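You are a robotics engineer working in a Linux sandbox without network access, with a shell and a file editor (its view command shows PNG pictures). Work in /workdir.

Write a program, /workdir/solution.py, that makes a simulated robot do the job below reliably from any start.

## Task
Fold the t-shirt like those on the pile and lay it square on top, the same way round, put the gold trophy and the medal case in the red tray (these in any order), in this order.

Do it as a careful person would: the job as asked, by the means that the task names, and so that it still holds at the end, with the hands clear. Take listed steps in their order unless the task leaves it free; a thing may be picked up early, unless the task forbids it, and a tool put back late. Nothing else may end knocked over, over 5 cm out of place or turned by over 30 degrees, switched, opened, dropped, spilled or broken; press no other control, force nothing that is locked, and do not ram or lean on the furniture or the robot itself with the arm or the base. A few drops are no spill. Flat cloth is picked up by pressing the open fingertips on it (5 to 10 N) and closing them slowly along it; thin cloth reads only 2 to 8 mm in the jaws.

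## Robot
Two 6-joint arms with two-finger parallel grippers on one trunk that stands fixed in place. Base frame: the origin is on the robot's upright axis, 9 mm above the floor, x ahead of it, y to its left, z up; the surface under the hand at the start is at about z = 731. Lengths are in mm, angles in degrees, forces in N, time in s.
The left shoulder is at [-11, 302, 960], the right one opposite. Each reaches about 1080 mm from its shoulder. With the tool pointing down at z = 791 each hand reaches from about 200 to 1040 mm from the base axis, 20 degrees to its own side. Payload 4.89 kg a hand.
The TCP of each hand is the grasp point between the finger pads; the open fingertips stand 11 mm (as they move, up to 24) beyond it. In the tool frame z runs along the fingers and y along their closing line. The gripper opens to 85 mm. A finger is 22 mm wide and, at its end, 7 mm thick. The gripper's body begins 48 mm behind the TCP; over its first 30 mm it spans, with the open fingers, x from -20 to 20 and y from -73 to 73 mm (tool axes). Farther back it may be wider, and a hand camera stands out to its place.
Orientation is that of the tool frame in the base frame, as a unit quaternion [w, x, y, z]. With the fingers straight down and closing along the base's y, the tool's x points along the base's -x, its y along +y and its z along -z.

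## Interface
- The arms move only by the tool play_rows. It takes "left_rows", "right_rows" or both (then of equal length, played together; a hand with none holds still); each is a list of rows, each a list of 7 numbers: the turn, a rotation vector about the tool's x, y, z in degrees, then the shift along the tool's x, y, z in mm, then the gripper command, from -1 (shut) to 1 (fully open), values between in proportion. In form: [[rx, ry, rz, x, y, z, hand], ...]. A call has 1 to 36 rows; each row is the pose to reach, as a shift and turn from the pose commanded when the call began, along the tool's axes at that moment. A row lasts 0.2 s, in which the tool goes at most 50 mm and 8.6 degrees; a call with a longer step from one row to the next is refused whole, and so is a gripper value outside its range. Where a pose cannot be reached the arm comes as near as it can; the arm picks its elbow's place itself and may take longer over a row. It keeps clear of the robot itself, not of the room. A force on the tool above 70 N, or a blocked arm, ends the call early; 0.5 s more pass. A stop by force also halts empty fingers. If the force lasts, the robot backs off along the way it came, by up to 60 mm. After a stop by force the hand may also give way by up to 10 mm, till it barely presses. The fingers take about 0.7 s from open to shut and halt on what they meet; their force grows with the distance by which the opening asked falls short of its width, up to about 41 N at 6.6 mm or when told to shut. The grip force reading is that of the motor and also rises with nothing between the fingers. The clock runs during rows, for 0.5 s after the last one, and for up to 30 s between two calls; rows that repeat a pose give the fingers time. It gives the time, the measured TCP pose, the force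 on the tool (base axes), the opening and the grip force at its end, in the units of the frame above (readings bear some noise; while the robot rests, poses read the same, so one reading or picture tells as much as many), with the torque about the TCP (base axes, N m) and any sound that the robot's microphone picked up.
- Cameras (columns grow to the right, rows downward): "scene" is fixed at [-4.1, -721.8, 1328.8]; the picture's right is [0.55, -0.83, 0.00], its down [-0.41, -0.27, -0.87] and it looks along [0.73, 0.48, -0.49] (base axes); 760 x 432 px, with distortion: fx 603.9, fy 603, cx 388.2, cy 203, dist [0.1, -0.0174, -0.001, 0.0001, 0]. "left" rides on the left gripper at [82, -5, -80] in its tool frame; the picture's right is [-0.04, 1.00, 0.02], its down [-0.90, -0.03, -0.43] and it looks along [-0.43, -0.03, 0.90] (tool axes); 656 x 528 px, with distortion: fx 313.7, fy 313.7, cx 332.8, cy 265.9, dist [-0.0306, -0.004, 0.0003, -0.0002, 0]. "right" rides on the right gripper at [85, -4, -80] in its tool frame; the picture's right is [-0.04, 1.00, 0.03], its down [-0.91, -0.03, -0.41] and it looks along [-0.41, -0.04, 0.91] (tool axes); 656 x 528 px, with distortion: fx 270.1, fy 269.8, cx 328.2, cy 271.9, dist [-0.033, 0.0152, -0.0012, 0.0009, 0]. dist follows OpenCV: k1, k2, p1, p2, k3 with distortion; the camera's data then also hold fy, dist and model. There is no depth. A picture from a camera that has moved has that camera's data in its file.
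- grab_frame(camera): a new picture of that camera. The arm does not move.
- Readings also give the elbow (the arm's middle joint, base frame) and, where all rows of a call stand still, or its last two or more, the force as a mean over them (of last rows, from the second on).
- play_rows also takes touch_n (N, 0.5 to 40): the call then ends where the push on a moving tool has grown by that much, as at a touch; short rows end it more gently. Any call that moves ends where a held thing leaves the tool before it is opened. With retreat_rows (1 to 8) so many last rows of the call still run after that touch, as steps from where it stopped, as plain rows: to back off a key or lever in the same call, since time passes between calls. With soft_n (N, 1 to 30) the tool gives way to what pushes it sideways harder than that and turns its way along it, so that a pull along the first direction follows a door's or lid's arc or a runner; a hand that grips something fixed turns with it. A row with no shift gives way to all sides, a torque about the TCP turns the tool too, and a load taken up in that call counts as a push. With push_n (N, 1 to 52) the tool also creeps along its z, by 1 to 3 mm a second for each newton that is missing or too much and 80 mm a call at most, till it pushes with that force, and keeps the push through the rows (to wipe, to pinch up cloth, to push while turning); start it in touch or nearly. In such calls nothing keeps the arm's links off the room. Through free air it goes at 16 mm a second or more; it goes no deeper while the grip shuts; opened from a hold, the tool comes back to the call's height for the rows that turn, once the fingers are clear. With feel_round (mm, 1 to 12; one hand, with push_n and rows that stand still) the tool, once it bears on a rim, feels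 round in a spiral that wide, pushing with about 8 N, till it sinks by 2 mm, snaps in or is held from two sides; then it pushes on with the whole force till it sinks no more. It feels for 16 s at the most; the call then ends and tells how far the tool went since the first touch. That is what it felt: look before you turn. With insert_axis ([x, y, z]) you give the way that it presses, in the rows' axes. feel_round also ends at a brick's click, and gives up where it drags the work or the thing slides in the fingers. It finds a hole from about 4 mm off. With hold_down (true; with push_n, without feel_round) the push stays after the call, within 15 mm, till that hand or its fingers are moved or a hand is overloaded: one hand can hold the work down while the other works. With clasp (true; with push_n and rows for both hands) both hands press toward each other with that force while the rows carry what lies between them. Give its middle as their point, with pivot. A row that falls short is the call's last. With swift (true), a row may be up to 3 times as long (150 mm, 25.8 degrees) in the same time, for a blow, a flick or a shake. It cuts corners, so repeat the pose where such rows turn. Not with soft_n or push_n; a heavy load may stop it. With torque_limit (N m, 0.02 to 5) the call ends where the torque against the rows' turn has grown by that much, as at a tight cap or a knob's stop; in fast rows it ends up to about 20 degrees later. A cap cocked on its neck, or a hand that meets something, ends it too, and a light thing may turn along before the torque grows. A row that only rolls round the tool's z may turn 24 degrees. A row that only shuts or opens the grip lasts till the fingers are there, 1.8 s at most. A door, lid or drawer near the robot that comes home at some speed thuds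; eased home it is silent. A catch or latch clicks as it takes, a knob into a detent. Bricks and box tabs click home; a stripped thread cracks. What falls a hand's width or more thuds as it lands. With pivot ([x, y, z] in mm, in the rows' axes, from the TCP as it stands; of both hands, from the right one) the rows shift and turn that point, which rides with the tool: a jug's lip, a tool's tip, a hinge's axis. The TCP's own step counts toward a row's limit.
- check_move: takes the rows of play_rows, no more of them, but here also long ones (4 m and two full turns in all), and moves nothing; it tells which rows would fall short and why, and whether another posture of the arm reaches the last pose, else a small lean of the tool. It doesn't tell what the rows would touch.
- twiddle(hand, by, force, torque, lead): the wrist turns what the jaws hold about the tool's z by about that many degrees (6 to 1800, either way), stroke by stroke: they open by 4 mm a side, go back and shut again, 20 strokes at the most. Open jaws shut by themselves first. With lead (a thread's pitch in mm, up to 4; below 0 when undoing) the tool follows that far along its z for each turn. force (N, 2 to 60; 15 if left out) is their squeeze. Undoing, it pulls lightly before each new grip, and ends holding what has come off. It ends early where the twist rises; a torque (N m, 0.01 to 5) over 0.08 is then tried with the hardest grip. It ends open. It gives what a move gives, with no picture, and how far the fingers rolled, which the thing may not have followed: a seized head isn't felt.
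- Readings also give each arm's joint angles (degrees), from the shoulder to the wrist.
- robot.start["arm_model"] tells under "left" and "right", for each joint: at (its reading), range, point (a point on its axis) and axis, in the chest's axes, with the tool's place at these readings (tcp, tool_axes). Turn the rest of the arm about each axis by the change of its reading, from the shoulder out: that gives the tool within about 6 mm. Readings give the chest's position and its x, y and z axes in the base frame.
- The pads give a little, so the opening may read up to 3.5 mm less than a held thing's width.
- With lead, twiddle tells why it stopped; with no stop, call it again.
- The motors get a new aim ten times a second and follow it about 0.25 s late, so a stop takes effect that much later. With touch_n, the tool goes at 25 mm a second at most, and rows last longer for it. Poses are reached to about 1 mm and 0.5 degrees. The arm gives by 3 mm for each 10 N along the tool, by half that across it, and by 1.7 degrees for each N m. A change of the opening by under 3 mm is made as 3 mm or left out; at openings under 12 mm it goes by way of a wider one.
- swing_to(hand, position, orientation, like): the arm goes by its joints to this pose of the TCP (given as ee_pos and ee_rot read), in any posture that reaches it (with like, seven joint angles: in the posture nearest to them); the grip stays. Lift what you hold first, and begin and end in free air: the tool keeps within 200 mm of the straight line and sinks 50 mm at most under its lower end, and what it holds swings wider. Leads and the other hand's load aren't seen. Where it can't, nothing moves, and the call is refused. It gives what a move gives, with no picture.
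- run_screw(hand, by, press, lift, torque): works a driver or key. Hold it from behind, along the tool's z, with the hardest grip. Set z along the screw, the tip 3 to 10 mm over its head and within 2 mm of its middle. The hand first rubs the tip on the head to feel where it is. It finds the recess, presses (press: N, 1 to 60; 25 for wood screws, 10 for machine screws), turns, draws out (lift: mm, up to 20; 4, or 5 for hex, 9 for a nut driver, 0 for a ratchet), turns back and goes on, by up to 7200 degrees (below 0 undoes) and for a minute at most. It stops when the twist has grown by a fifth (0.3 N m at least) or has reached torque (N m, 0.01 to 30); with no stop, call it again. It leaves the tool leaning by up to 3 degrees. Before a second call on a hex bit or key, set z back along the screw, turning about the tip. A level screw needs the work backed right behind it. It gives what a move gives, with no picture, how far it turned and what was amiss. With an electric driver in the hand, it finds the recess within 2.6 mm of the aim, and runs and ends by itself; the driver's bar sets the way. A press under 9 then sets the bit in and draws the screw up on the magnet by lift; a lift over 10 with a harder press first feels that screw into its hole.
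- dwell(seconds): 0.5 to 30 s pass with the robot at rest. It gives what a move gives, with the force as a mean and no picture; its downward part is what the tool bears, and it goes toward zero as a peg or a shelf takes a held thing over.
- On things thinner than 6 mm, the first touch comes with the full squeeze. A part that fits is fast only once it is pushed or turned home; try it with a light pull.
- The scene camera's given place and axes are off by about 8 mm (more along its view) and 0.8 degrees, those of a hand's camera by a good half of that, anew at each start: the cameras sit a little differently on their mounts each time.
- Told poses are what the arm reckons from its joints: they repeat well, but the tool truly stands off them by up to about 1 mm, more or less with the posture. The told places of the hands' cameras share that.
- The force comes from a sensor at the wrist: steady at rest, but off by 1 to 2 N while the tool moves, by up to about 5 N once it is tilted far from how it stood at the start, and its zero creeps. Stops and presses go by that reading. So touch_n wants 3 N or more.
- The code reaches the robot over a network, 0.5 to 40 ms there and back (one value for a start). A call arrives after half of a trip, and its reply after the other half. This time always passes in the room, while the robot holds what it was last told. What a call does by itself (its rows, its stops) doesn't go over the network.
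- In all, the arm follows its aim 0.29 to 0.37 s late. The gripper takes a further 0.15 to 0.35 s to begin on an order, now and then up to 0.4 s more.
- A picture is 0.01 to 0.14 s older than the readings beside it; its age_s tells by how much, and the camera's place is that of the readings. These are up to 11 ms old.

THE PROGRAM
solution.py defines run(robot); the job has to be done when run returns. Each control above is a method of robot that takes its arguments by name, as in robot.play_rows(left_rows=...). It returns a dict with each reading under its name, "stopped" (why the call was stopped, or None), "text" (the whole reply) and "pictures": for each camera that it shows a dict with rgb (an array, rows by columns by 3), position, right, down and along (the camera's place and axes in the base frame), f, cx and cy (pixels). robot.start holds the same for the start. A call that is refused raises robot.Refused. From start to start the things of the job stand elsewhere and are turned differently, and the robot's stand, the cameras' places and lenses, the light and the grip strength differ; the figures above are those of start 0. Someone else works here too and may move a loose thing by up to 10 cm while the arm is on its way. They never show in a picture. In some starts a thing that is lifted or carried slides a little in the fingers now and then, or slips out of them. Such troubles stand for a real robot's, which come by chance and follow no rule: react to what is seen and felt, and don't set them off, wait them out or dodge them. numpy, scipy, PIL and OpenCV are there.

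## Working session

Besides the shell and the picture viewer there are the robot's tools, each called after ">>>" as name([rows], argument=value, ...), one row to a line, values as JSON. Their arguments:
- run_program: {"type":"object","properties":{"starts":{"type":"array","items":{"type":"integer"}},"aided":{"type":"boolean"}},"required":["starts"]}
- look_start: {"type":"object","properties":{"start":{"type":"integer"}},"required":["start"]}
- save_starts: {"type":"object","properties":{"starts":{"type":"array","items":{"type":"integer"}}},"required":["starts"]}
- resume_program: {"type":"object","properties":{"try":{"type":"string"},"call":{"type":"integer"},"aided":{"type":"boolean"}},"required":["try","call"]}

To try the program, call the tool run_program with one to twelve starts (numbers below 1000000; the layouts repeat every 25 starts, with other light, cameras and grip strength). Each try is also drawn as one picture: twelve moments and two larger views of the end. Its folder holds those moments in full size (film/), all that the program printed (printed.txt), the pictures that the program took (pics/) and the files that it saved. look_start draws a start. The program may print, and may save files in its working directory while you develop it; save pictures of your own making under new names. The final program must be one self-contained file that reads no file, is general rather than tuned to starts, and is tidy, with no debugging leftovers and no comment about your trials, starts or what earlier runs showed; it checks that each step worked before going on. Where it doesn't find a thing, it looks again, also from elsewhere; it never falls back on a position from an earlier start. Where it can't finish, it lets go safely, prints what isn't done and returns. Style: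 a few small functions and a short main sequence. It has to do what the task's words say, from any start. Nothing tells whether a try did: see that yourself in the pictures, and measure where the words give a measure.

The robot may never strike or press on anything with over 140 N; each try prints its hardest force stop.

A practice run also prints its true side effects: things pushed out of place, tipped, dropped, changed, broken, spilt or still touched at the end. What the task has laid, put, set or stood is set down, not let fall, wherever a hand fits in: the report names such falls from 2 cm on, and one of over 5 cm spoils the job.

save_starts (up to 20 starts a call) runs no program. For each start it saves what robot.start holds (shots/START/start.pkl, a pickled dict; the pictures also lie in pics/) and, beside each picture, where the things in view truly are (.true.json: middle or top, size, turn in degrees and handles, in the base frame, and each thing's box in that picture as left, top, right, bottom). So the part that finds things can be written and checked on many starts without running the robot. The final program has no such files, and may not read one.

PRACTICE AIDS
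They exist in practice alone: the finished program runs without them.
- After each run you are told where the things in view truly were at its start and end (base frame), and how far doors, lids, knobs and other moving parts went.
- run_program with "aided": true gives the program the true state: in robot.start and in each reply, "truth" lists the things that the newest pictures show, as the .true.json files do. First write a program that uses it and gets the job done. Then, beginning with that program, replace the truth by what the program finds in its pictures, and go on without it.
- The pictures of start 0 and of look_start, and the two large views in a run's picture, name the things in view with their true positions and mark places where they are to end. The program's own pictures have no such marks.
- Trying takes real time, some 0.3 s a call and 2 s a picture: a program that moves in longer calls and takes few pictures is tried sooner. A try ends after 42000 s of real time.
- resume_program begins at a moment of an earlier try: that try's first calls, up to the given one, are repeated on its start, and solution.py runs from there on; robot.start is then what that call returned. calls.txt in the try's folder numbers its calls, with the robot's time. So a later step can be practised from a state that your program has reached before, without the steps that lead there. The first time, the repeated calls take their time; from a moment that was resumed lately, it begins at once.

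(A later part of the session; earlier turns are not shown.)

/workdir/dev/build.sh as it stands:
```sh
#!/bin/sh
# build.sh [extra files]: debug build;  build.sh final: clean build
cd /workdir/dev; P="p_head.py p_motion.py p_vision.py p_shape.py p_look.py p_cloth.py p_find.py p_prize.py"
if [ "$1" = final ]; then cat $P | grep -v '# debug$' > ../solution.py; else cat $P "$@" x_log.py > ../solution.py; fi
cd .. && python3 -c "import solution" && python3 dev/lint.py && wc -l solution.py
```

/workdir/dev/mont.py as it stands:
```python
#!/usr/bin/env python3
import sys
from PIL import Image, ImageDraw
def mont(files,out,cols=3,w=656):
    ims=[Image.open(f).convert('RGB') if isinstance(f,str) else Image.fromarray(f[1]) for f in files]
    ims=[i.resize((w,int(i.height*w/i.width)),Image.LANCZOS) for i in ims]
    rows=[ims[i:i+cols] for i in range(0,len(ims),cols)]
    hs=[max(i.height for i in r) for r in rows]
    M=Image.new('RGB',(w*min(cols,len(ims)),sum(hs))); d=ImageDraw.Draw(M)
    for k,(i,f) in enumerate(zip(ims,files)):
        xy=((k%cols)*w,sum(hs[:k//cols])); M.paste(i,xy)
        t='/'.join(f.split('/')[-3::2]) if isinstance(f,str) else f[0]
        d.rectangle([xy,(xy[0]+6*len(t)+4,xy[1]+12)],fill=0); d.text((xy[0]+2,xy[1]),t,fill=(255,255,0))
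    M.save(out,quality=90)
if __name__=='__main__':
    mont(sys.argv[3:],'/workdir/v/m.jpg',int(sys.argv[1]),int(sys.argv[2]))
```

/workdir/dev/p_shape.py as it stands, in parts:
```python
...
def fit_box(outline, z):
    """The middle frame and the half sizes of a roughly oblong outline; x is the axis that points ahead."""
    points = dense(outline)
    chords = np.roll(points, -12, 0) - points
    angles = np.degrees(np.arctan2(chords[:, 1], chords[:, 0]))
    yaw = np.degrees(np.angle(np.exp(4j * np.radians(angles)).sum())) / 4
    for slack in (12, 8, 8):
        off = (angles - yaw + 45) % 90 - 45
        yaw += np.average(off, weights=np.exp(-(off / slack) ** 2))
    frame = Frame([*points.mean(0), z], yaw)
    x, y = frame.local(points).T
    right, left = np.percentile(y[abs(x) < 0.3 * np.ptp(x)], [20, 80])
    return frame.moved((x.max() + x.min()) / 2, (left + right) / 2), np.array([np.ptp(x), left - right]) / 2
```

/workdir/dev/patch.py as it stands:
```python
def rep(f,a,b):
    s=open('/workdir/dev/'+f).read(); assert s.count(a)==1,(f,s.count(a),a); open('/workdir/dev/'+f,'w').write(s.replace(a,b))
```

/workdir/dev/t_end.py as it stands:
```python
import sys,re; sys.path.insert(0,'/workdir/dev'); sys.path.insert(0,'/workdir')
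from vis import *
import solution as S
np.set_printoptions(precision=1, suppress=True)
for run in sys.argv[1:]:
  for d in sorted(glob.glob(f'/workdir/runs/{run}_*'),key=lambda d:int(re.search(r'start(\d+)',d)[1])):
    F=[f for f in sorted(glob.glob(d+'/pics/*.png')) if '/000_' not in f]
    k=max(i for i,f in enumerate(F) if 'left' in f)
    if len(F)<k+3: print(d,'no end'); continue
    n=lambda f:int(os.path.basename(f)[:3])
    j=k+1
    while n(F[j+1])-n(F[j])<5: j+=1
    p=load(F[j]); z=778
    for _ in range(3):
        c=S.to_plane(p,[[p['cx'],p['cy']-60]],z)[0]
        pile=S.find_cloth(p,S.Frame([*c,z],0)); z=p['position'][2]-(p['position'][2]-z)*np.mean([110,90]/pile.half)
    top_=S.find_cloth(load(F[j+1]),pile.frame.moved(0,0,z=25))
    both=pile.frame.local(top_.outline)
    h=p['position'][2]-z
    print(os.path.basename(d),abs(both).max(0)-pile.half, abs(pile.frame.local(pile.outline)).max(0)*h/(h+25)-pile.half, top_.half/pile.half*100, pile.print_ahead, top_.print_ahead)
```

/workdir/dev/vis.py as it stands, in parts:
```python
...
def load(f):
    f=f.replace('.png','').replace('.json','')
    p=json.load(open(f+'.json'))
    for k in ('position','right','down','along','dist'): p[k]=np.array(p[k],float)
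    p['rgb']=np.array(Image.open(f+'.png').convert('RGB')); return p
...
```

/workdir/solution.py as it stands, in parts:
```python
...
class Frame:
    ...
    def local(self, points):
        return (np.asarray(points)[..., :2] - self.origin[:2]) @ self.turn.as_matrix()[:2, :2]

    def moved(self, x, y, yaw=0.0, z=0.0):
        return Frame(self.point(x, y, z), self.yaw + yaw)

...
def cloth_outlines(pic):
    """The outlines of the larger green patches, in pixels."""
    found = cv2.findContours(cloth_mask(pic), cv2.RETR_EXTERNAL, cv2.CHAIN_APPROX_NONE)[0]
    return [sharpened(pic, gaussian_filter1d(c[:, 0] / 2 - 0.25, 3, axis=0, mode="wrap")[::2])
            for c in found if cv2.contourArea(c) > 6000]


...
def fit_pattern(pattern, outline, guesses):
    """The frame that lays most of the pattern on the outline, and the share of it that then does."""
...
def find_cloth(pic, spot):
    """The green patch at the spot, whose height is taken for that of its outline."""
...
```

```bash
cd /workdir/dev && cp ../solution.py /tmp/sol_old.py && python3 - <<'E'
from patch import rep
rep('p_shape.py','''    right, left = np.percentile(y[abs(x) < 0.3 * np.ptp(x)], [20, 80])
''','''    cuts = [y[abs(x - x.min() - share * np.ptp(x)) < 2] for share in np.linspace(0.2, 0.8, 31)]
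    right, left = np.median([(cut.min(), cut.max()) for cut in cuts], axis=0)    # the outline may run into a print
''')
E
./build.sh final && cat > t_box1.py <<'E'
import sys,pickle; sys.path.insert(0,'/workdir/dev'); sys.path.insert(0,'/workdir'); sys.path.insert(0,'/tmp')
from vis import *
import solution as S, sol_old as O
np.set_printoptions(precision=1, suppress=True, linewidth=200)
R=pickle.load(open('/tmp/outl.pkl','rb'))
D={}
for f,o in R:
    a,ha=O.fit_box(o,0); b,hb=S.fit_box(o,0)
    kind='pack' if hb.max()<150 else 'strip' if hb.min()<112 else 'shirt'
    D.setdefault(kind,[]).append((f,np.r_[a.local(b.origin),b.yaw-a.yaw,hb-ha]))
for k,L in D.items():
    A=np.array([v for _,v in L]); print(k,len(L),'mean',A.mean(0),'p95',np.percentile(abs(A),95,0),'max',abs(A).max(0))
    for f,v in sorted(L,key=lambda t:-abs(t[1]).max())[:4]: print('    ',f[14:],v)
E
python3 t_box1.py; python3 t_end.py 044 | grep 210; python3 ends.py 044
```

```text
unused set()
long lines []
805 solution.py
shirt 461 mean [  0.   -4.5   0.    0.  -29.5] p95 [ 0.  20.8  0.   0.  44.8] max [ 0.  22.5  0.   0.  45.8]
     030_start118/pics/007_left.png [ -0.   -2.5   0.    0.  -45.8]
     027_start84/pics/027_left.png [  0.   -0.7   0.    0.  -45.7]
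     044_start209/pics/027_left.png [ -0.   -0.8   0.    0.  -45.5]
     030_start118/pics/009_left.png [ -0.   -2.    0.    0.  -45.5]
pack 328 mean [ 0.  0.  0.  0. -0.] p95 [0.  0.3 0.  0.  0.5] max [ 0.   4.4  0.   0.  44.3]
     044_start210/pics/074_right.png [ 0.  -4.4  0.   0.  44.3]
     029_start38/pics/060_right.png [-0.  -0.4  0.   0.   2.8]
     044_start210/pics/022_right.png [ 0.  -0.3  0.   0.   2. ]
     039_start109/pics/100_right.png [ 0.   0.8  0.   0.  -1.9]
strip 115 mean [ 0.   0.   0.   0.  -0.3] p95 [0.  0.3 0.  0.  0.6] max [0.  0.5 0.  0.  1.4]
     044_start211/pics/057_left.png [ 0.   0.5  0.   0.  -1.4]
     044_start211/pics/054_left.png [ 0.   0.3  0.   0.  -1.2]
     020_start72/pics/052_left.png [ 0.  -0.1  0.   0.  -1. ]
     020_start72/pics/049_left.png [ 0.  -0.1  0.   0.  -0.8]
044_start210 [1.7 4.6] [-7.2 -4.4] [99.1 99.6] False False
```

```bash
cd /workdir/dev && cat > t_box2.py <<'E'
import sys,pickle; sys.path.insert(0,'/workdir/dev'); sys.path.insert(0,'/workdir'); sys.path.insert(0,'/tmp')
from vis import *
import solution as S, sol_old as O
np.set_printoptions(precision=2, suppress=True, linewidth=200)
R=pickle.load(open('/tmp/outl.pkl','rb')); n=0
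for f,o in R:
    a,ha=O.fit_box(o,0); b,hb=S.fit_box(o,0)
    if hb.min()<145: continue
    g=lambda fr:[fr.moved(x, 0, yaw) for x, yaw in ((0, -10), (0, 10), (45, 0), (-45, 0))]
    if np.hypot(*a.local(b.origin))<2: continue
    A,sa=S.fit_pattern(S.SHIRT,o,g(a)); B,sb=S.fit_pattern(S.SHIRT,o,g(b)); n+=1
    if np.hypot(*A.local(B.origin))>4 or abs(A.yaw-B.yaw)>1.5: print(f[14:],A.local(B.origin),round(B.yaw-A.yaw,1),round(sa,2),round(sb,2))
print(n)
E
time python3 t_box2.py
```

```text
027_start78/pics/009_left.png [12.17 -2.58] -1.4 0.4 0.4
044_start203/pics/002_left.png [14.74 -3.02] -1.6 0.39 0.4
044_start203/pics/006_left.png [14.03 -3.03] -1.4 0.4 0.4
044_start206/pics/007_left.png [-0.45 -4.5 ] -0.9 0.44 0.46
044_start210/pics/007_left.png [0.81 5.03] 1.1 0.39 0.52
139
real	0m28.328s
user	0m28.484s
sys	0m0.032s
```

View /workdir/runs/044_start210/film.png

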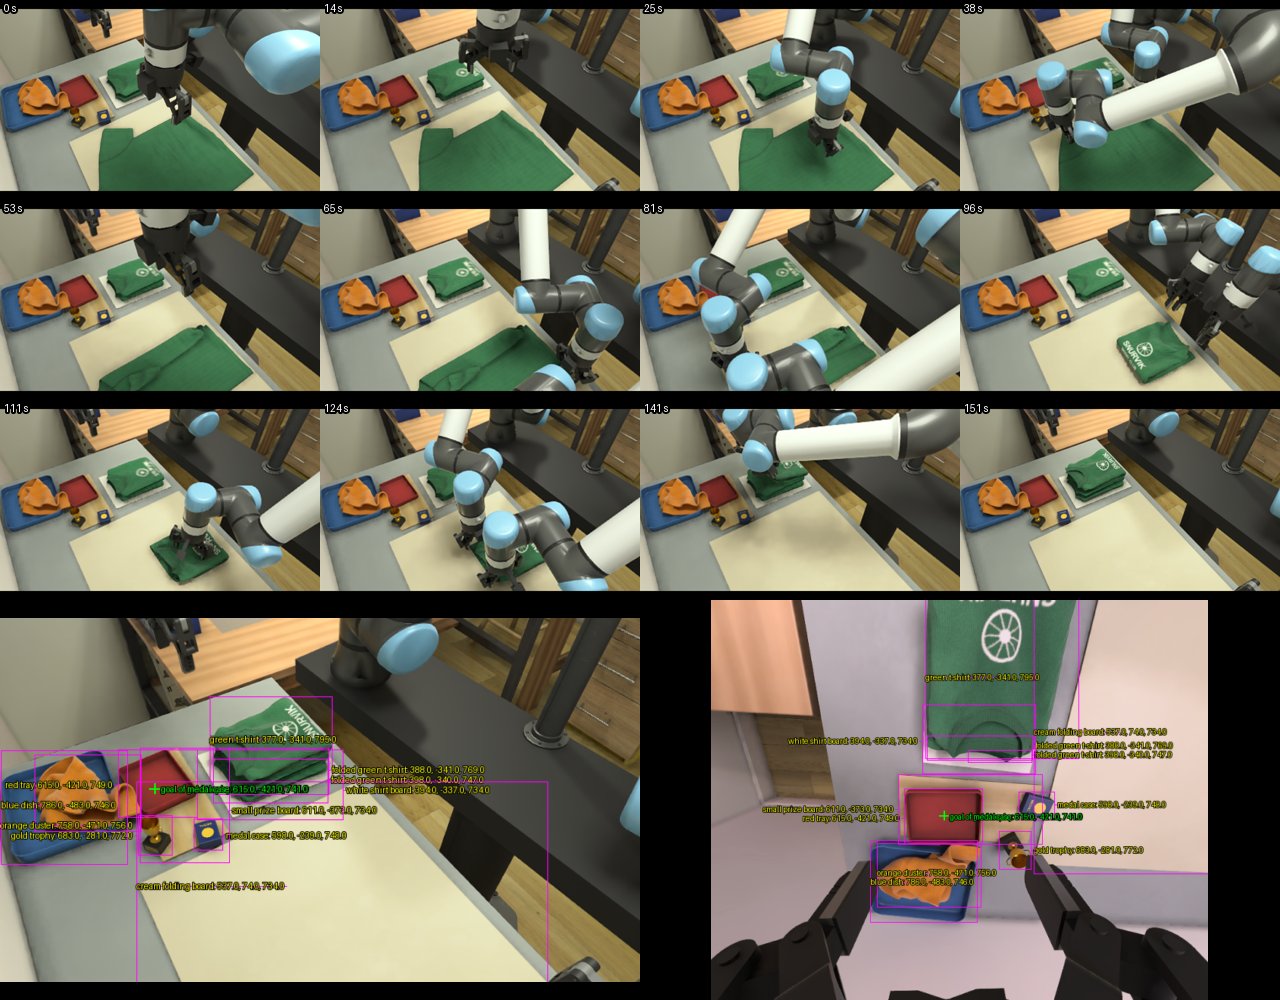

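```bash
cd /workdir/dev && cat > t_box3.py <<'E'
import sys,pickle; sys.path.insert(0,'/workdir/dev'); sys.path.insert(0,'/workdir')
from vis import *
import solution as S
from multiprocessing import Pool
np.set_printoptions(precision=1, suppress=True, linewidth=200)
R=pickle.load(open('/tmp/outl.pkl','rb'))
def aug(p,rng):
    im=p['rgb'].astype(np.float32); s=rng.uniform(0.3,1.5)
    im=cv2.GaussianBlur(im,(0,0),s)*rng.uniform(0.95,1.05,3)*rng.uniform(0.8,1.15)
    m=im.mean(2,keepdims=True); im=m+(im-m)*rng.uniform(0.85,1.1)
    return dict(p,rgb=np.uint8(np.clip(im+rng.normal(0,rng.uniform(0,4),im.shape),0,255)))
def job(a):
    i,(f,o)=a; fr,h=S.fit_box(o,760)
    if h.min()>125: return []
    p=load(f); A=S.find_cloth(p,fr); out=[]
    for k in range(2):
        q=aug(p,np.random.default_rng(i*10+k)); B=S.find_cloth(q,fr)
        out.append((f,i*10+k,np.r_[A.frame.local(B.frame.origin),B.frame.yaw-A.frame.yaw,B.half-A.half,50*(A.print_ahead!=B.print_ahead and h.max()<150)]))
    return out
if __name__=='__main__':
    cv2.setNumThreads(1)
    with Pool(2) as P: L=sum(P.map(job,list(enumerate(R)),8),[])
    A=np.array([v for *_,v in L]); print(len(L),'mean',A.mean(0),'p99',np.percentile(abs(A),99,0),'max',abs(A).max(0))
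    out=[]
    for f,k,v in sorted(L,key=lambda t:-abs(t[2]).max())[:6]:
        print('    ',f[14:],v); q=aug(load(f),np.random.default_rng(k)); im=q['rgb'].copy()
        for o in S.cloth_outlines(q): cv2.polylines(im,[np.int32(o)],True,(255,0,0),1)
        out.append((f[14:],im[80:400,150:520]))
    mont(out,'/workdir/v/m.jpg',3,400)
E
time python3 t_box3.py
```

```text
986 mean [-0.2 -0.   0.  -0.2 -0.   0. ] p99 [0.8 0.4 0.4 1.2 0.3 0. ] max [1.  0.5 0.7 1.4 0.4 0. ]
     039_start111/pics/068_left.png [-0.3 -0.1  0.6 -1.4 -0.1  0. ]
     020_start55/pics/066_left.png [-0.   0.  -0.1 -1.3 -0.1  0. ]
     039_start111/pics/077_left.png [-0.8 -0.1  0.  -1.3 -0.4  0. ]
     039_start99/pics/054_left.png [-0.8  0.  -0.  -1.3 -0.2  0. ]
     044_start200/pics/090_right.png [ 0.3 -0.5 -0.3 -1.3 -0.2  0. ]
     044_start210/pics/074_right.png [ 0.3  0.  -0.4 -1.3  0.1  0. ]
real	0m33.197s
user	0m54.013s
sys	0m10.600s
```

View /workdir/v/m.jpg

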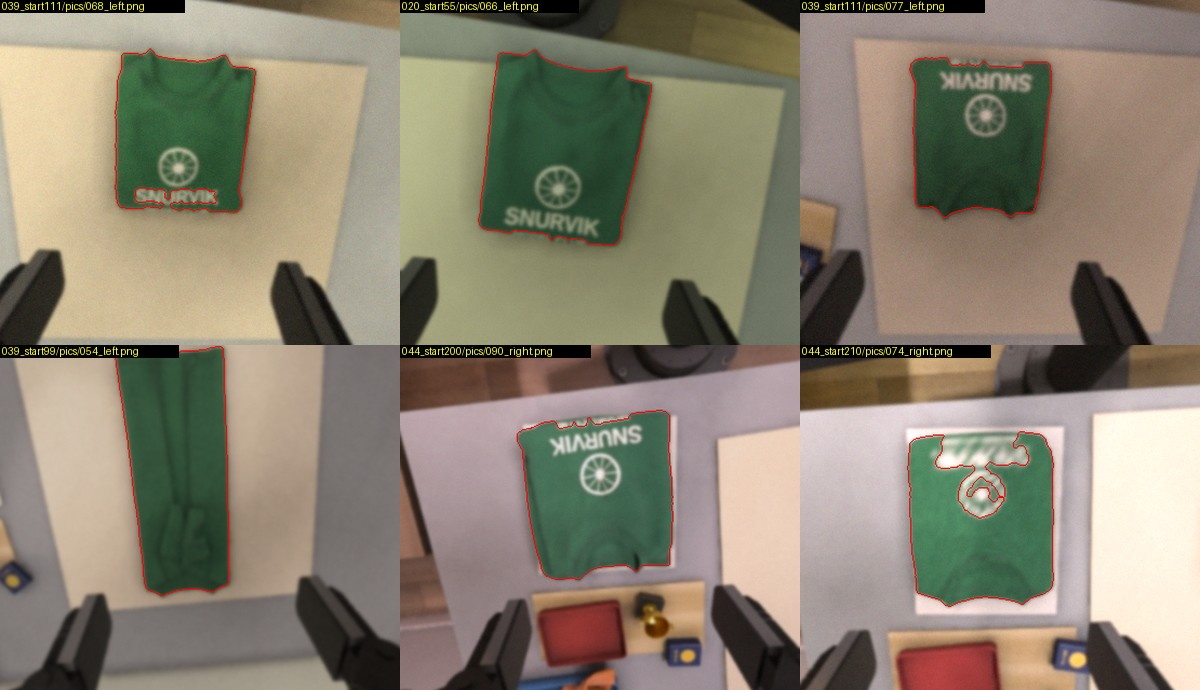

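```bash
cd /workdir/dev && ./build.sh final && md5sum ../solution.py
```

```text
unused set()
long lines []
805 solution.py
1e801024be60b2d840b11f4e5f998bd1  ../solution.py
```

>>> run_program(starts=[212,213,214,216,217,218,219,220,221,222,223,235])

```text
start 212: the program ran to its end; ended at 216 s after 105 calls; force stops 0; side effects: none; picture: runs/045_start212/film.png
truly, at the start (base frame, mm): green t-shirt middle [645.0, 217.0, 747.0], its own corners (two of the hem, then the upper outer ends) [[422.0, 39.0, 747.0], [404.0, 371.0, 747.0], [746.0, 475.0, 748.0], [773.0, -29.0, 748.0]], the middle of its top edge [847.0, 228.0, 747.0], 100% lying open; gold trophy middle [700.0, -132.0, 777.0], turned 64.0 degrees; prize tray top [759.0, -309.0, 749.0], turned 93.0 degrees; medal case middle [777.0, -135.0, 755.0], turned 1.0 degrees; cream folding board middle [638.0, 217.0, 742.0], turned -87.0 degrees; folded green t-shirt middle [528.0, -230.0, 776.0], turned -87.0 degrees; red tray middle [759.0, -309.0, 757.0], turned 93.0 degrees; folded green t-shirt middle [538.0, -227.0, 755.0], turned -90.0 degrees; small prize board middle [755.0, -244.0, 742.0], turned -87.0 degrees; white shirt board middle [533.0, -225.0, 742.0], turned -88.0 degrees; orange duster middle [928.0, -362.0, 764.0], its own corners [[941.0, -345.0, 746.0], [1004.0, -417.0, 750.0], [982.0, -334.0, 799.0], [834.0, -256.0, 786.0]], 30% lying open; blue dish middle [955.0, -368.0, 755.0], turned -87.0 degrees
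truly, at the end (base frame, mm): green t-shirt middle [516.0, -225.0, 801.0], its own corners (two of the hem, then the upper outer ends) [[631.0, -184.0, 803.0], [629.0, -275.0, 797.0], [490.0, -276.0, 806.0], [497.0, -219.0, 791.0]], the middle of its top edge [621.0, -220.0, 794.0], 27% lying open; gold trophy middle [761.0, -344.0, 782.0], turned 4.0 degrees; prize tray top [759.0, -309.0, 749.0], turned 93.0 degrees; medal case middle [758.0, -279.0, 759.0], turned 5.0 degrees; folded green t-shirt middle [528.0, -230.0, 776.0], turned -87.0 degrees; folded green t-shirt middle [538.0, -227.0, 755.0], turned -90.0 degrees; white shirt board middle [533.0, -225.0, 742.0], turned -88.0 degrees; cream folding board middle [638.0, 217.0, 742.0], turned -87.0 degrees; red tray middle [759.0, -309.0, 757.0], turned 93.0 degrees; small prize board middle [755.0, -244.0, 742.0], turned -87.0 degrees

start 213: the program ran to its end; ended at 230 s after 112 calls; force stops 0; side effects: none; picture: runs/045_start213/film.png
truly, at the start (base frame, mm): green t-shirt middle [694.0, 35.0, 746.0], its own corners (two of the hem, then the upper outer ends) [[456.0, -109.0, 743.0], [490.0, 222.0, 743.0], [848.0, 265.0, 745.0], [770.0, -219.0, 760.0]], the middle of its top edge [753.0, 45.0, 756.0], 88% lying open; gold trophy middle [751.0, -261.0, 774.0], turned 85.0 degrees; prize tray top [752.0, -485.0, 746.0], turned 80.0 degrees; medal case middle [830.0, -310.0, 751.0], turned 161.0 degrees; cream folding board middle [697.0, 33.0, 738.0], turned -96.0 degrees; folded green t-shirt middle [546.0, -377.0, 772.0], turned -97.0 degrees; folded green t-shirt middle [556.0, -376.0, 751.0], turned -100.0 degrees; white shirt board middle [552.0, -373.0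, 738.0], turned -98.0 degrees; red tray middle [752.0, -485.0, 753.0], turned 80.0 degrees; small prize board middle [765.0, -416.0, 739.0], turned -100.0 degrees; orange duster middle [907.0, -541.0, 760.0], its own corners [[922.0, -526.0, 742.0], [975.0, -608.0, 745.0], [964.0, -521.0, 799.0], [826.0, -422.0, 778.0]], 31% lying open
truly, at the end (base frame, mm): green t-shirt middle [538.0, -377.0, 795.0], its own corners (two of the hem, then the upper outer ends) [[659.0, -353.0, 795.0], [652.0, -431.0, 799.0], [515.0, -443.0, 792.0], [512.0, -293.0, 794.0]], the middle of its top edge [631.0, -392.0, 798.0], 27% lying open; gold trophy middle [747.0, -522.0, 778.0], turned 169.0 degrees; prize tray top [752.0, -485.0, 746.0], turned 80.0 degrees; medal case middle [760.0, -453.0, 755.0], turned 170.0 degrees; folded green t-shirt middle [546.0, -377.0, 772.0], turned -97.0 degrees; folded green t-shirt middle [557.0, -376.0, 751.0], turned -100.0 degrees; white shirt board middle [552.0, -373.0, 738.0], turned -98.0 degrees; red tray middle [752.0, -485.0, 753.0], turned 80.0 degrees; small prize board middle [765.0, -416.0, 739.0], turned -100.0 degrees

start 214: the program ran to its end; ended at 237 s after 111 calls; force stops 0; side effects: none; picture: runs/045_start214/film.png
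truly, at the start (base frame, mm): green t-shirt middle [700.0, 257.0, 749.0], its own corners (two of the hem, then the upper outer ends) [[481.0, 74.0, 749.0], [457.0, 406.0, 749.0], [796.0, 517.0, 750.0], [833.0, 14.0, 750.0]], the middle of its top edge [902.0, 272.0, 749.0], 100% lying open; gold trophy middle [858.0, -137.0, 784.0], turned -2.0 degrees; prize tray top [855.0, -246.0, 752.0], turned 91.0 degrees; medal case middle [890.0, -62.0, 758.0], turned 85.0 degrees; folded green t-shirt middle [624.0, -185.0, 779.0], turned -90.0 degrees; cream folding board middle [694.0, 257.0, 744.0], turned -86.0 degrees; folded green t-shirt middle [634.0, -187.0, 758.0], turned -92.0 degrees; white shirt board middle [629.0, -181.0, 745.0], turned -91.0 degrees
truly, at the end (base frame, mm): green t-shirt middle [614.0, -186.0, 802.0], its own corners (two of the hem, then the upper outer ends) [[730.0, -143.0, 806.0], [731.0, -222.0, 804.0], [600.0, -215.0, 797.0], [598.0, -117.0, 798.0]], the middle of its top edge [716.0, -192.0, 796.0], 28% lying open; gold trophy middle [855.0, -282.0, 787.0], turned 1.0 degrees; prize tray top [855.0, -246.0, 752.0], turned 91.0 degrees; medal case middle [855.0, -213.0, 762.0], turned 2.0 degrees; folded green t-shirt middle [624.0, -185.0, 779.0], turned -90.0 degrees; cream folding board middle [694.0, 257.0, 744.0], turned -86.0 degrees; folded green t-shirt middle [634.0, -187.0, 758.0], turned -92.0 degrees; white shirt board middle [629.0, -181.0, 745.0], turned -91.0 degrees

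start 216: the program ran to its end; ended at 219 s after 109 calls; force stops 0; side effects: none; picture: runs/045_start216/film.png
truly, at the start (base frame, mm): green t-shirt middle [589.0, 230.0, 746.0], its own corners (two of the hem, then the upper outer ends) [[399.0, 17.0, 745.0], [327.0, 342.0, 746.0], [647.0, 501.0, 746.0], [756.0, 8.0, 746.0]], the middle of its top edge [787.0, 273.0, 745.0], 100% lying open; gold trophy middle [799.0, -145.0, 776.0], turned 94.0 degrees; prize tray top [814.0, -254.0, 748.0], turned 105.0 degrees; medal case middle [850.0, -80.0, 755.0], turned -31.0 degrees; folded green t-shirt middle [595.0, -256.0, 776.0], turned -81.0 degrees; folded green t-shirt middle [605.0, -255.0, 754.0], turned -83.0 degrees; cream folding board middle [583.0, 228.0, 741.0], turned -78.0 degrees; white shirt board middle [599.0, -251.0, 741.0], turned -82.0 degrees; red tray middle [814.0, -254.0, 756.0], turned 105.0 degrees; small prize board middle [814.0, -203.0, 741.0], turned -80.0 degrees
truly, at the end (base frame, mm): green t-shirt middle [588.0, -258.0, 799.0], its own corners (two of the hem, then the upper outer ends) [[689.0, -196.0, 801.0], [704.0, -273.0, 802.0], [572.0, -271.0, 791.0], [560.0, -239.0, 791.0]], the middle of its top edge [691.0, -239.0, 793.0], 28% lying open; gold trophy middle [825.0, -289.0, 780.0], turned 148.0 degrees; prize tray top [814.0, -254.0, 748.0], turned 105.0 degrees; medal case middle [806.0, -221.0, 759.0], turned -165.0 degrees; folded green t-shirt middle [595.0, -256.0, 776.0], turned -81.0 degrees; folded green t-shirt middle [605.0, -255.0, 754.0], turned -83.0 degrees; white shirt board middle [599.0, -251.0, 741.0], turned -82.0 degrees; cream folding board middle [583.0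, 228.0, 741.0], turned -78.0 degrees; red tray middle [814.0, -254.0, 756.0], turned 105.0 degrees

start 217: the program ran to its end; ended at 228 s after 112 calls; force stops 0; side effects: none; picture: runs/045_start217/film.png
truly, at the start (base frame, mm): green t-shirt middle [603.0, 22.0, 746.0], its own corners (two of the hem, then the upper outer ends) [[352.0, -114.0, 745.0], [402.0, 214.0, 745.0], [759.0, 243.0, 745.0], [630.0, -50.0, 759.0]], the middle of its top edge [803.0, -19.0, 745.0], 96% lying open; gold trophy middle [632.0, -373.0, 780.0], turned -6.0 degrees; prize tray top [613.0, -494.0, 747.0], turned 79.0 degrees; medal case middle [686.0, -317.0, 753.0], turned 23.0 degrees; cream folding board middle [601.0, 17.0, 740.0], turned -98.0 degrees; folded green t-shirt middle [414.0, -407.0, 774.0], turned -106.0 degrees; folded green t-shirt middle [423.0, -412.0, 753.0], turned -109.0 degrees; red tray middle [613.0, -494.0, 754.0], turned 79.0 degrees; white shirt board middle [420.0, -404.0, 740.0], turned -107.0 degrees; small prize board middle [626.0, -430.0, 740.0], turned -101.0 degrees; orange duster middle [804.0, -546.0, 763.0], its own corners [[819.0, -530.0, 744.0], [868.0, -617.0, 748.0], [862.0, -520.0, 793.0], [724.0, -427.0, 767.0]], 31% lying open; blue dish middle [829.0, -557.0, 753.0], turned -98.0 degrees
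truly, at the end (base frame, mm): green t-shirt middle [402.0, -402.0, 797.0], its own corners (two of the hem, then the upper outer ends) [[521.0, -395.0, 795.0], [502.0, -469.0, 796.0], [361.0, -437.0, 793.0], [362.0, -316.0, 798.0]], the middle of its top edge [495.0, -434.0, 790.0], 27% lying open; gold trophy middle [607.0, -529.0, 784.0], turned -12.0 degrees; prize tray top [613.0, -494.0, 747.0], turned 79.0 degrees; medal case middle [620.0, -465.0, 757.0], turned -11.0 degrees; folded green t-shirt middle [414.0, -407.0, 774.0], turned -106.0 degrees; folded green t-shirt middle [423.0, -412.0, 753.0], turned -109.0 degrees; white shirt board middle [420.0, -404.0, 740.0], turned -107.0 degrees; small prize board middle [626.0, -430.0, 740.0], turned -101.0 degrees; red tray middle [613.0, -494.0, 754.0], turned 79.0 degrees; orange duster middle [804.0, -546.0, 763.0], its own corners [[819.0, -530.0, 744.0], [868.0, -617.0, 748.0], [862.0, -520.0, 793.0], [724.0, -427.0, 767.0]], 31% lying open

start 218: the program ran to its end; ended at 219 s after 108 calls; force stops 0; side effects: none; picture: runs/045_start218/film.png
truly, at the start (base frame, mm): green t-shirt middle [545.0, 126.0, 757.0], its own corners (two of the hem, then the upper outer ends) [[319.0, -51.0, 756.0], [442.0, 159.0, 760.0], [636.0, 388.0, 756.0], [672.0, -115.0, 756.0]], the middle of its top edge [741.0, 143.0, 756.0], 97% lying open; gold trophy middle [663.0, -291.0, 786.0], turned 27.0 degrees; prize tray top [662.0, -408.0, 757.0], turned 90.0 degrees; medal case middle [623.0, -238.0, 764.0], turned 95.0 degrees; cream folding board middle [533.0, 128.0, 751.0], turned -86.0 degrees; folded green t-shirt middle [429.0, -331.0, 785.0], turned -90.0 degrees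; red tray middle [662.0, -408.0, 764.0], turned 90.0 degrees; folded green t-shirt middle [439.0, -329.0, 764.0], turned -93.0 degrees; small prize board middle [649.0, -344.0, 750.0], turned -87.0 degrees; white shirt board middle [434.0, -326.0, 751.0], turned -91.0 degrees; orange duster middle [819.0, -416.0, 773.0], its own corners [[832.0, -402.0, 755.0], [896.0, -474.0, 758.0], [868.0, -380.0, 807.0], [722.0, -312.0, 774.0]], 31% lying open
truly, at the end (base frame, mm): green t-shirt middle [416.0, -326.0, 809.0], its own corners (two of the hem, then the upper outer ends) [[518.0, -287.0, 808.0], [521.0, -367.0, 811.0], [407.0, -355.0, 810.0], [403.0, -313.0, 800.0]], the middle of its top edge [527.0, -329.0, 801.0], 27% lying open; gold trophy middle [661.0, -442.0, 789.0], turned 6.0 degrees; prize tray top [663.0, -408.0, 757.0], turned 90.0 degrees; medal case middle [662.0, -378.0, 768.0], turned 0.0 degrees; folded green t-shirt middle [429.0, -331.0, 785.0], turned -90.0 degrees; folded green t-shirt middle [439.0, -329.0, 764.0], turned -93.0 degrees; white shirt board middle [434.0, -326.0, 751.0], turned -91.0 degrees; red tray middle [663.0, -408.0, 764.0], turned 90.0 degrees; small prize board middle [649.0, -344.0, 750.0], turned -87.0 degrees; cream folding board middle [533.0, 128.0, 751.0], turned -86.0 degrees; orange duster middle [819.0, -416.0, 773.0], its own corners [[832.0, -402.0, 755.0], [896.0, -474.0, 758.0], [868.0, -380.0, 807.0], [722.0, -312.0, 774.0]], 31% lying open; blue dish middle [848.0, -422.0, 763.0], turned -89.0 degrees

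start 219: the program ran to its end; ended at 215 s after 105 calls; force stops 0; side effects: none; picture: runs/045_start219/film.png
truly, at the start (base frame, mm): green t-shirt middle [644.0, 47.0, 746.0], its own corners (two of the hem, then the upper outer ends) [[382.0, -66.0, 746.0], [453.0, 259.0, 746.0], [810.0, 269.0, 747.0], [702.0, -224.0, 747.0]], the middle of its top edge [842.0, 3.0, 746.0], 100% lying open; gold trophy middle [657.0, -321.0, 776.0], turned -114.0 degrees; prize tray top [631.0, -519.0, 748.0], turned -108.0 degrees; medal case middle [732.0, -390.0, 754.0], turned 84.0 degrees; cream folding board middle [638.0, 48.0, 741.0], turned -102.0 degrees; folded green t-shirt middle [425.0, -370.0, 775.0], turned -102.0 degrees; folded green t-shirt middle [435.0, -370.0, 754.0], turned -105.0 degrees; white shirt board middle [431.0, -367.0, 741.0], turned -104.0 degrees; red tray middle [631.0, -519.0, 755.0], turned -108.0 degrees; small prize board middle [661.0, -454.0, 741.0], turned -111.0 degrees
truly, at the end (base frame, mm): green t-shirt middle [415.0, -365.0, 798.0], its own corners (two of the hem, then the upper outer ends) [[527.0, -363.0, 803.0], [520.0, -432.0, 797.0], [393.0, -397.0, 793.0], [415.0, -303.0, 794.0]], the middle of its top edge [513.0, -386.0, 792.0], 27% lying open; gold trophy middle [620.0, -554.0, 780.0], turned 162.0 degrees; prize tray top [631.0, -519.0, 748.0], turned -108.0 degrees; medal case middle [639.0, -491.0, 758.0], turned -18.0 degrees; folded green t-shirt middle [425.0, -370.0, 775.0], turned -102.0 degrees; folded green t-shirt middle [435.0, -370.0, 754.0], turned -105.0 degrees; white shirt board middle [431.0, -367.0, 741.0], turned -104.0 degrees; red tray middle [631.0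, -519.0, 755.0], turned -108.0 degrees; small prize board middle [661.0, -454.0, 741.0], turned -111.0 degrees; orange duster middle [799.0, -556.0, 761.0], its own corners [[815.0, -545.0, 745.0], [855.0, -647.0, 745.0], [853.0, -538.0, 798.0], [717.0, -433.0, 757.0]], 35% lying open

start 220: the program ran to its end; ended at 225 s after 108 calls; force stops 0; side effects: none; picture: runs/045_start220/film.png
truly, at the start (base frame, mm): green t-shirt middle [596.0, -27.0, 742.0], its own corners (two of the hem, then the upper outer ends) [[512.0, -90.0, 758.0], [391.0, 174.0, 741.0], [748.0, 200.0, 741.0], [657.0, -297.0, 741.0]], the middle of its top edge [789.0, -65.0, 741.0], 97% lying open; gold trophy middle [590.0, -462.0, 770.0], turned 114.0 degrees; prize tray top [556.0, -569.0, 742.0], turned 69.0 degrees; medal case middle [611.0, -389.0, 749.0], turned -15.0 degrees; folded green t-shirt middle [378.0, -421.0, 770.0], turned -109.0 degrees; folded green t-shirt middle [387.0, -426.0, 749.0], turned -112.0 degrees; white shirt board middle [384.0, -418.0, 736.0], turned -110.0 degrees; red tray middle [556.0, -569.0, 749.0], turned 69.0 degrees; small prize board middle [577.0, -501.0, 736.0], turned -107.0 degrees; cream folding board middle [584.0, -27.0, 736.0], turned -100.0 degrees; orange duster middle [718.0, -641.0, 758.0], its own corners [[735.0, -633.0, 740.0], [778.0, -717.0, 743.0], [773.0, -617.0, 788.0], [650.0, -521.0, 756.0]], 32% lying open
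truly, at the end (base frame, mm): green t-shirt middle [370.0, -419.0, 793.0], its own corners (two of the hem, then the upper outer ends) [[484.0, -409.0, 790.0], [459.0, -495.0, 791.0], [349.0, -452.0, 792.0], [352.0, -337.0, 789.0]], the middle of its top edge [469.0, -451.0, 790.0], 27% lying open; gold trophy middle [547.0, -600.0, 774.0], turned 159.0 degrees; prize tray top [556.0, -569.0, 742.0], turned 69.0 degrees; medal case middle [567.0, -541.0, 753.0], turned -21.0 degrees; folded green t-shirt middle [378.0, -421.0, 770.0], turned -109.0 degrees; folded green t-shirt middle [387.0, -426.0, 749.0], turned -112.0 degrees; small prize board middle [577.0, -501.0, 736.0], turned -107.0 degrees; white shirt board middle [384.0, -418.0, 736.0], turned -110.0 degrees; red tray middle [556.0, -569.0, 749.0], turned 69.0 degrees; orange duster middle [718.0, -641.0, 758.0], its own corners [[735.0, -633.0, 740.0], [778.0, -717.0, 743.0], [773.0, -617.0, 788.0], [650.0, -521.0, 756.0]], 32% lying open; blue dish middle [745.0, -656.0, 747.0], turned -103.0 degrees

start 221: the program ran to its end; ended at 226 s after 112 calls; force stops 0; side effects: none; picture: runs/045_start221/film.png
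truly, at the start (base frame, mm): green t-shirt middle [643.0, 90.0, 753.0], its own corners (two of the hem, then the upper outer ends) [[492.0, 60.0, 763.0], [432.0, 282.0, 753.0], [786.0, 325.0, 752.0], [724.0, -176.0, 753.0]], the middle of its top edge [842.0, 64.0, 752.0], 100% lying open; gold trophy middle [709.0, -322.0, 784.0], turned 110.0 degrees; prize tray top [690.0, -443.0, 753.0], turned 85.0 degrees; medal case middle [685.0, -261.0, 760.0], turned -6.0 degrees; red tray middle [690.0, -443.0, 760.0], turned 85.0 degrees; cream folding board middle [635.0, 89.0, 747.0], turned -97.0 degrees; folded green t-shirt middle [470.0, -320.0, 781.0], turned -89.0 degrees; small prize board middle [696.0, -374.0, 747.0], turned -95.0 degrees; folded green t-shirt middle [482.0, -312.0, 760.0], turned -92.0 degrees; white shirt board middle [475.0, -315.0, 747.0], turned -90.0 degrees; orange duster middle [849.0, -470.0, 768.0], its own corners [[868.0, -454.0, 751.0], [919.0, -537.0, 754.0], [902.0, -439.0, 795.0], [758.0, -360.0, 788.0]], 31% lying open; blue dish middle [877.0, -479.0, 759.0], turned -95.0 degrees
truly, at the end (base frame, mm): green t-shirt middle [457.0, -320.0, 805.0], its own corners (two of the hem, then the upper outer ends) [[569.0, -281.0, 808.0], [571.0, -356.0, 806.0], [433.0, -373.0, 801.0], [429.0, -301.0, 797.0]], the middle of its top edge [561.0, -317.0, 799.0], 27% lying open; gold trophy middle [690.0, -475.0, 788.0], turned 177.0 degrees; prize tray top [690.0, -443.0, 753.0], turned 85.0 degrees; medal case middle [691.0, -415.0, 764.0], turned -3.0 degrees; folded green t-shirt middle [470.0, -320.0, 781.0], turned -89.0 degrees; folded green t-shirt middle [482.0, -312.0, 760.0], turned -92.0 degrees; white shirt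 board middle [475.0, -315.0, 747.0], turned -90.0 degrees; red tray middle [690.0, -443.0, 760.0], turned 85.0 degrees; small prize board middle [696.0, -374.0, 747.0], turned -95.0 degrees; orange duster middle [849.0, -470.0, 768.0], its own corners [[868.0, -454.0, 751.0], [919.0, -537.0, 754.0], [902.0, -439.0, 795.0], [758.0, -360.0, 788.0]], 31% lying open; cream folding board middle [635.0, 89.0, 747.0], turned -97.0 degrees

start 222: the program ran to its end; ended at 222 s after 111 calls; force stops 0; side effects: none; picture: runs/045_start222/film.png
truly, at the start (base frame, mm): green t-shirt middle [636.0, 221.0, 749.0], its own corners (two of the hem, then the upper outer ends) [[417.0, 38.0, 749.0], [393.0, 370.0, 749.0], [733.0, 481.0, 750.0], [768.0, -23.0, 750.0]], the middle of its top edge [838.0, 235.0, 749.0], 100% lying open; gold trophy middle [761.0, -175.0, 781.0], turned 0.0 degrees; prize tray top [765.0, -293.0, 751.0], turned 92.0 degrees; medal case middle [715.0, -117.0, 757.0], turned 98.0 degrees; cream folding board middle [630.0, 220.0, 744.0], turned -86.0 degrees; folded green t-shirt middle [527.0, -249.0, 779.0], turned -87.0 degrees; folded green t-shirt middle [537.0, -248.0, 758.0], turned -89.0 degrees; white shirt board middle [532.0, -244.0, 744.0], turned -88.0 degrees; red tray middle [765.0, -293.0, 758.0], turned 92.0 degrees; small prize board middle [751.0, -234.0, 744.0], turned -83.0 degrees
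truly, at the end (base frame, mm): green t-shirt middle [518.0, -247.0, 801.0], its own corners (two of the hem, then the upper outer ends) [[615.0, -201.0, 799.0], [622.0, -284.0, 798.0], [516.0, -269.0, 794.0], [506.0, -220.0, 795.0]], the middle of its top edge [624.0, -241.0, 791.0], 28% lying open; gold trophy middle [768.0, -330.0, 784.0], turned 1.0 degrees; prize tray top [765.0, -293.0, 751.0], turned 92.0 degrees; medal case middle [765.0, -260.0, 761.0], turned 3.0 degrees; folded green t-shirt middle [528.0, -249.0, 779.0], turned -87.0 degrees; folded green t-shirt middle [537.0, -248.0, 758.0], turned -89.0 degrees; white shirt board middle [532.0, -244.0, 744.0], turned -88.0 degrees; cream folding board middle [630.0, 220.0, 744.0], turned -86.0 degrees; red tray middle [765.0, -293.0, 758.0], turned 92.0 degrees; small prize board middle [751.0, -234.0, 744.0], turned -83.0 degrees

start 223: the program ran to its end; ended at 227 s after 114 calls; force stops 0; side effects: none; picture: runs/045_start223/film.png
truly, at the start (base frame, mm): green t-shirt middle [654.0, 151.0, 758.0], its own corners (two of the hem, then the upper outer ends) [[563.0, 120.0, 770.0], [399.0, 280.0, 756.0], [732.0, 412.0, 757.0], [796.0, -89.0, 757.0]], the middle of its top edge [852.0, 173.0, 756.0], 97% lying open; gold trophy middle [731.0, -239.0, 791.0], turned -139.0 degrees; prize tray top [761.0, -362.0, 758.0], turned 97.0 degrees; medal case middle [769.0, -170.0, 765.0], turned -9.0 degrees; folded green t-shirt middle [525.0, -329.0, 785.0], turned -90.0 degrees; folded green t-shirt middle [535.0, -329.0, 764.0], turned -93.0 degrees; white shirt board middle [531.0, -325.0, 751.0], turned -91.0 degrees; cream folding board middle [644.0,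 146.0, 751.0], turned -83.0 degrees; red tray middle [761.0, -362.0, 765.0], turned 97.0 degrees; small prize board middle [752.0, -288.0, 751.0], turned -83.0 degrees
truly, at the end (base frame, mm): green t-shirt middle [517.0, -329.0, 808.0], its own corners (two of the hem, then the upper outer ends) [[628.0, -287.0, 807.0], [631.0, -373.0, 805.0], [501.0, -381.0, 804.0], [491.0, -304.0, 800.0]], the middle of its top edge [621.0, -329.0, 803.0], 27% lying open; gold trophy middle [767.0, -398.0, 794.0], turned -172.0 degrees; prize tray top [761.0, -362.0, 758.0], turned 97.0 degrees; medal case middle [759.0, -332.0, 769.0], turned 7.0 degrees; folded green t-shirt middle [525.0, -329.0, 785.0], turned -90.0 degrees; folded green t-shirt middle [535.0, -329.0, 764.0], turned -93.0 degrees; white shirt board middle [531.0, -325.0, 751.0], turned -91.0 degrees; red tray middle [761.0, -362.0, 765.0], turned 97.0 degrees; small prize board middle [752.0, -288.0, 751.0], turned -83.0 degrees; cream folding board middle [644.0, 146.0, 751.0], turned -83.0 degrees

start 235: the program ran to its end; ended at 213 s after 103 calls; force stops 0; side effects: none; picture: runs/045_start235/film.png
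truly, at the start (base frame, mm): green t-shirt middle [544.0, 70.0, 739.0], its own corners (two of the hem, then the upper outer ends) [[360.0, -74.0, 738.0], [323.0, 249.0, 738.0], [676.0, 313.0, 739.0], [634.0, -189.0, 739.0]], the middle of its top edge [744.0, 55.0, 738.0], 100% lying open; gold trophy middle [683.0, -281.0, 772.0], turned 121.0 degrees; prize tray top [615.0, -421.0, 741.0], turned 88.0 degrees; medal case middle [598.0, -239.0, 748.0], turned -17.0 degrees; folded green t-shirt middle [388.0, -341.0, 769.0], turned -97.0 degrees; folded green t-shirt middle [398.0, -340.0, 747.0], turned -100.0 degrees; red tray middle [615.0, -421.0, 749.0], turned 88.0 degrees; white shirt board middle [394.0, -337.0, 734.0], turned -98.0 degrees; small prize board middle [611.0, -373.0, 734.0], turned -96.0 degrees; cream folding board middle [537.0, 74.0, 734.0], turned -95.0 degrees; orange duster middle [758.0, -471.0, 756.0], its own corners [[775.0, -458.0, 738.0], [823.0, -543.0, 741.0], [810.0, -446.0, 793.0], [682.0, -351.0, 760.0]], 31% lying open; blue dish middle [786.0, -483.0, 746.0], turned -100.0 degrees
truly, at the end (base frame, mm): green t-shirt middle [379.0, -343.0, 794.0], its own corners (two of the hem, then the upper outer ends) [[452.0, -318.0, 799.0], [492.0, -381.0, 793.0], [355.0, -355.0, 787.0], [351.0, -331.0, 784.0]], the middle of its top edge [481.0, -345.0, 791.0], 25% lying open; gold trophy middle [615.0, -458.0, 776.0], turned 178.0 degrees; prize tray top [615.0, -421.0, 741.0], turned 88.0 degrees; medal case middle [618.0, -391.0, 752.0], turned -1.0 degrees; folded green t-shirt middle [388.0, -341.0, 769.0], turned -97.0 degrees; red tray middle [615.0, -421.0, 749.0], turned 88.0 degrees; small prize board middle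 [611.0, -373.0, 734.0], turned -96.0 degrees; folded green t-shirt middle [398.0, -340.0, 747.0], turned -100.0 degrees; white shirt board middle [394.0, -337.0, 734.0], turned -98.0 degrees; orange duster middle [758.0, -471.0, 754.0], its own corners [[775.0, -458.0, 738.0], [822.0, -542.0, 741.0], [809.0, -444.0, 782.0], [682.0, -351.0, 760.0]], 31% lying open; blue dish middle [786.0, -483.0, 746.0], turned -100.0 degrees; cream folding board middle [537.0, 74.0, 734.0], turned -95.0 degrees
```

```bash
cd /workdir/dev && python3 ends.py 045; python3 t_end.py 045
```

```text
045_start212 [0.6 7.5] [-7.1 -4.3] [ 99.1 106.4] False False
045_start213 [3.5 6.1] [-7.1 -4.3] [ 99.4 101.5] False False
045_start214 [0.3 8.1] [-7.1 -4.6] [ 99.4 104.4] False False
045_start216 [ 9.  13.8] [-7.4 -4.5] [100.8 105.4] False False
045_start217 [-1.7  4.4] [-6.9 -4.6] [ 98.6 103.9] False False
045_start218 [ 5.6 11.6] [-6.9 -4.3] [103.6 104.2] False False
045_start219 [ 1.3 10.2] [-7.2 -4.4] [ 99.6 106.1] False False
045_start220 [ 0.6 15. ] [-7.1 -4.3] [ 98.5 105.4] False False
045_start221 [1.8 5. ] [-7.2 -4.1] [ 99.8 102.7] False False
045_start222 [ 1.8 12.5] [-7.3 -4.2] [101.  108.2] False False
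045_start223 [4.3 9.1] [-7.1 -4.2] [100.6 106.8] False False
045_start235 [6.9 5.5] [-6.8 -4.2] [100.9  97.6] False False
```

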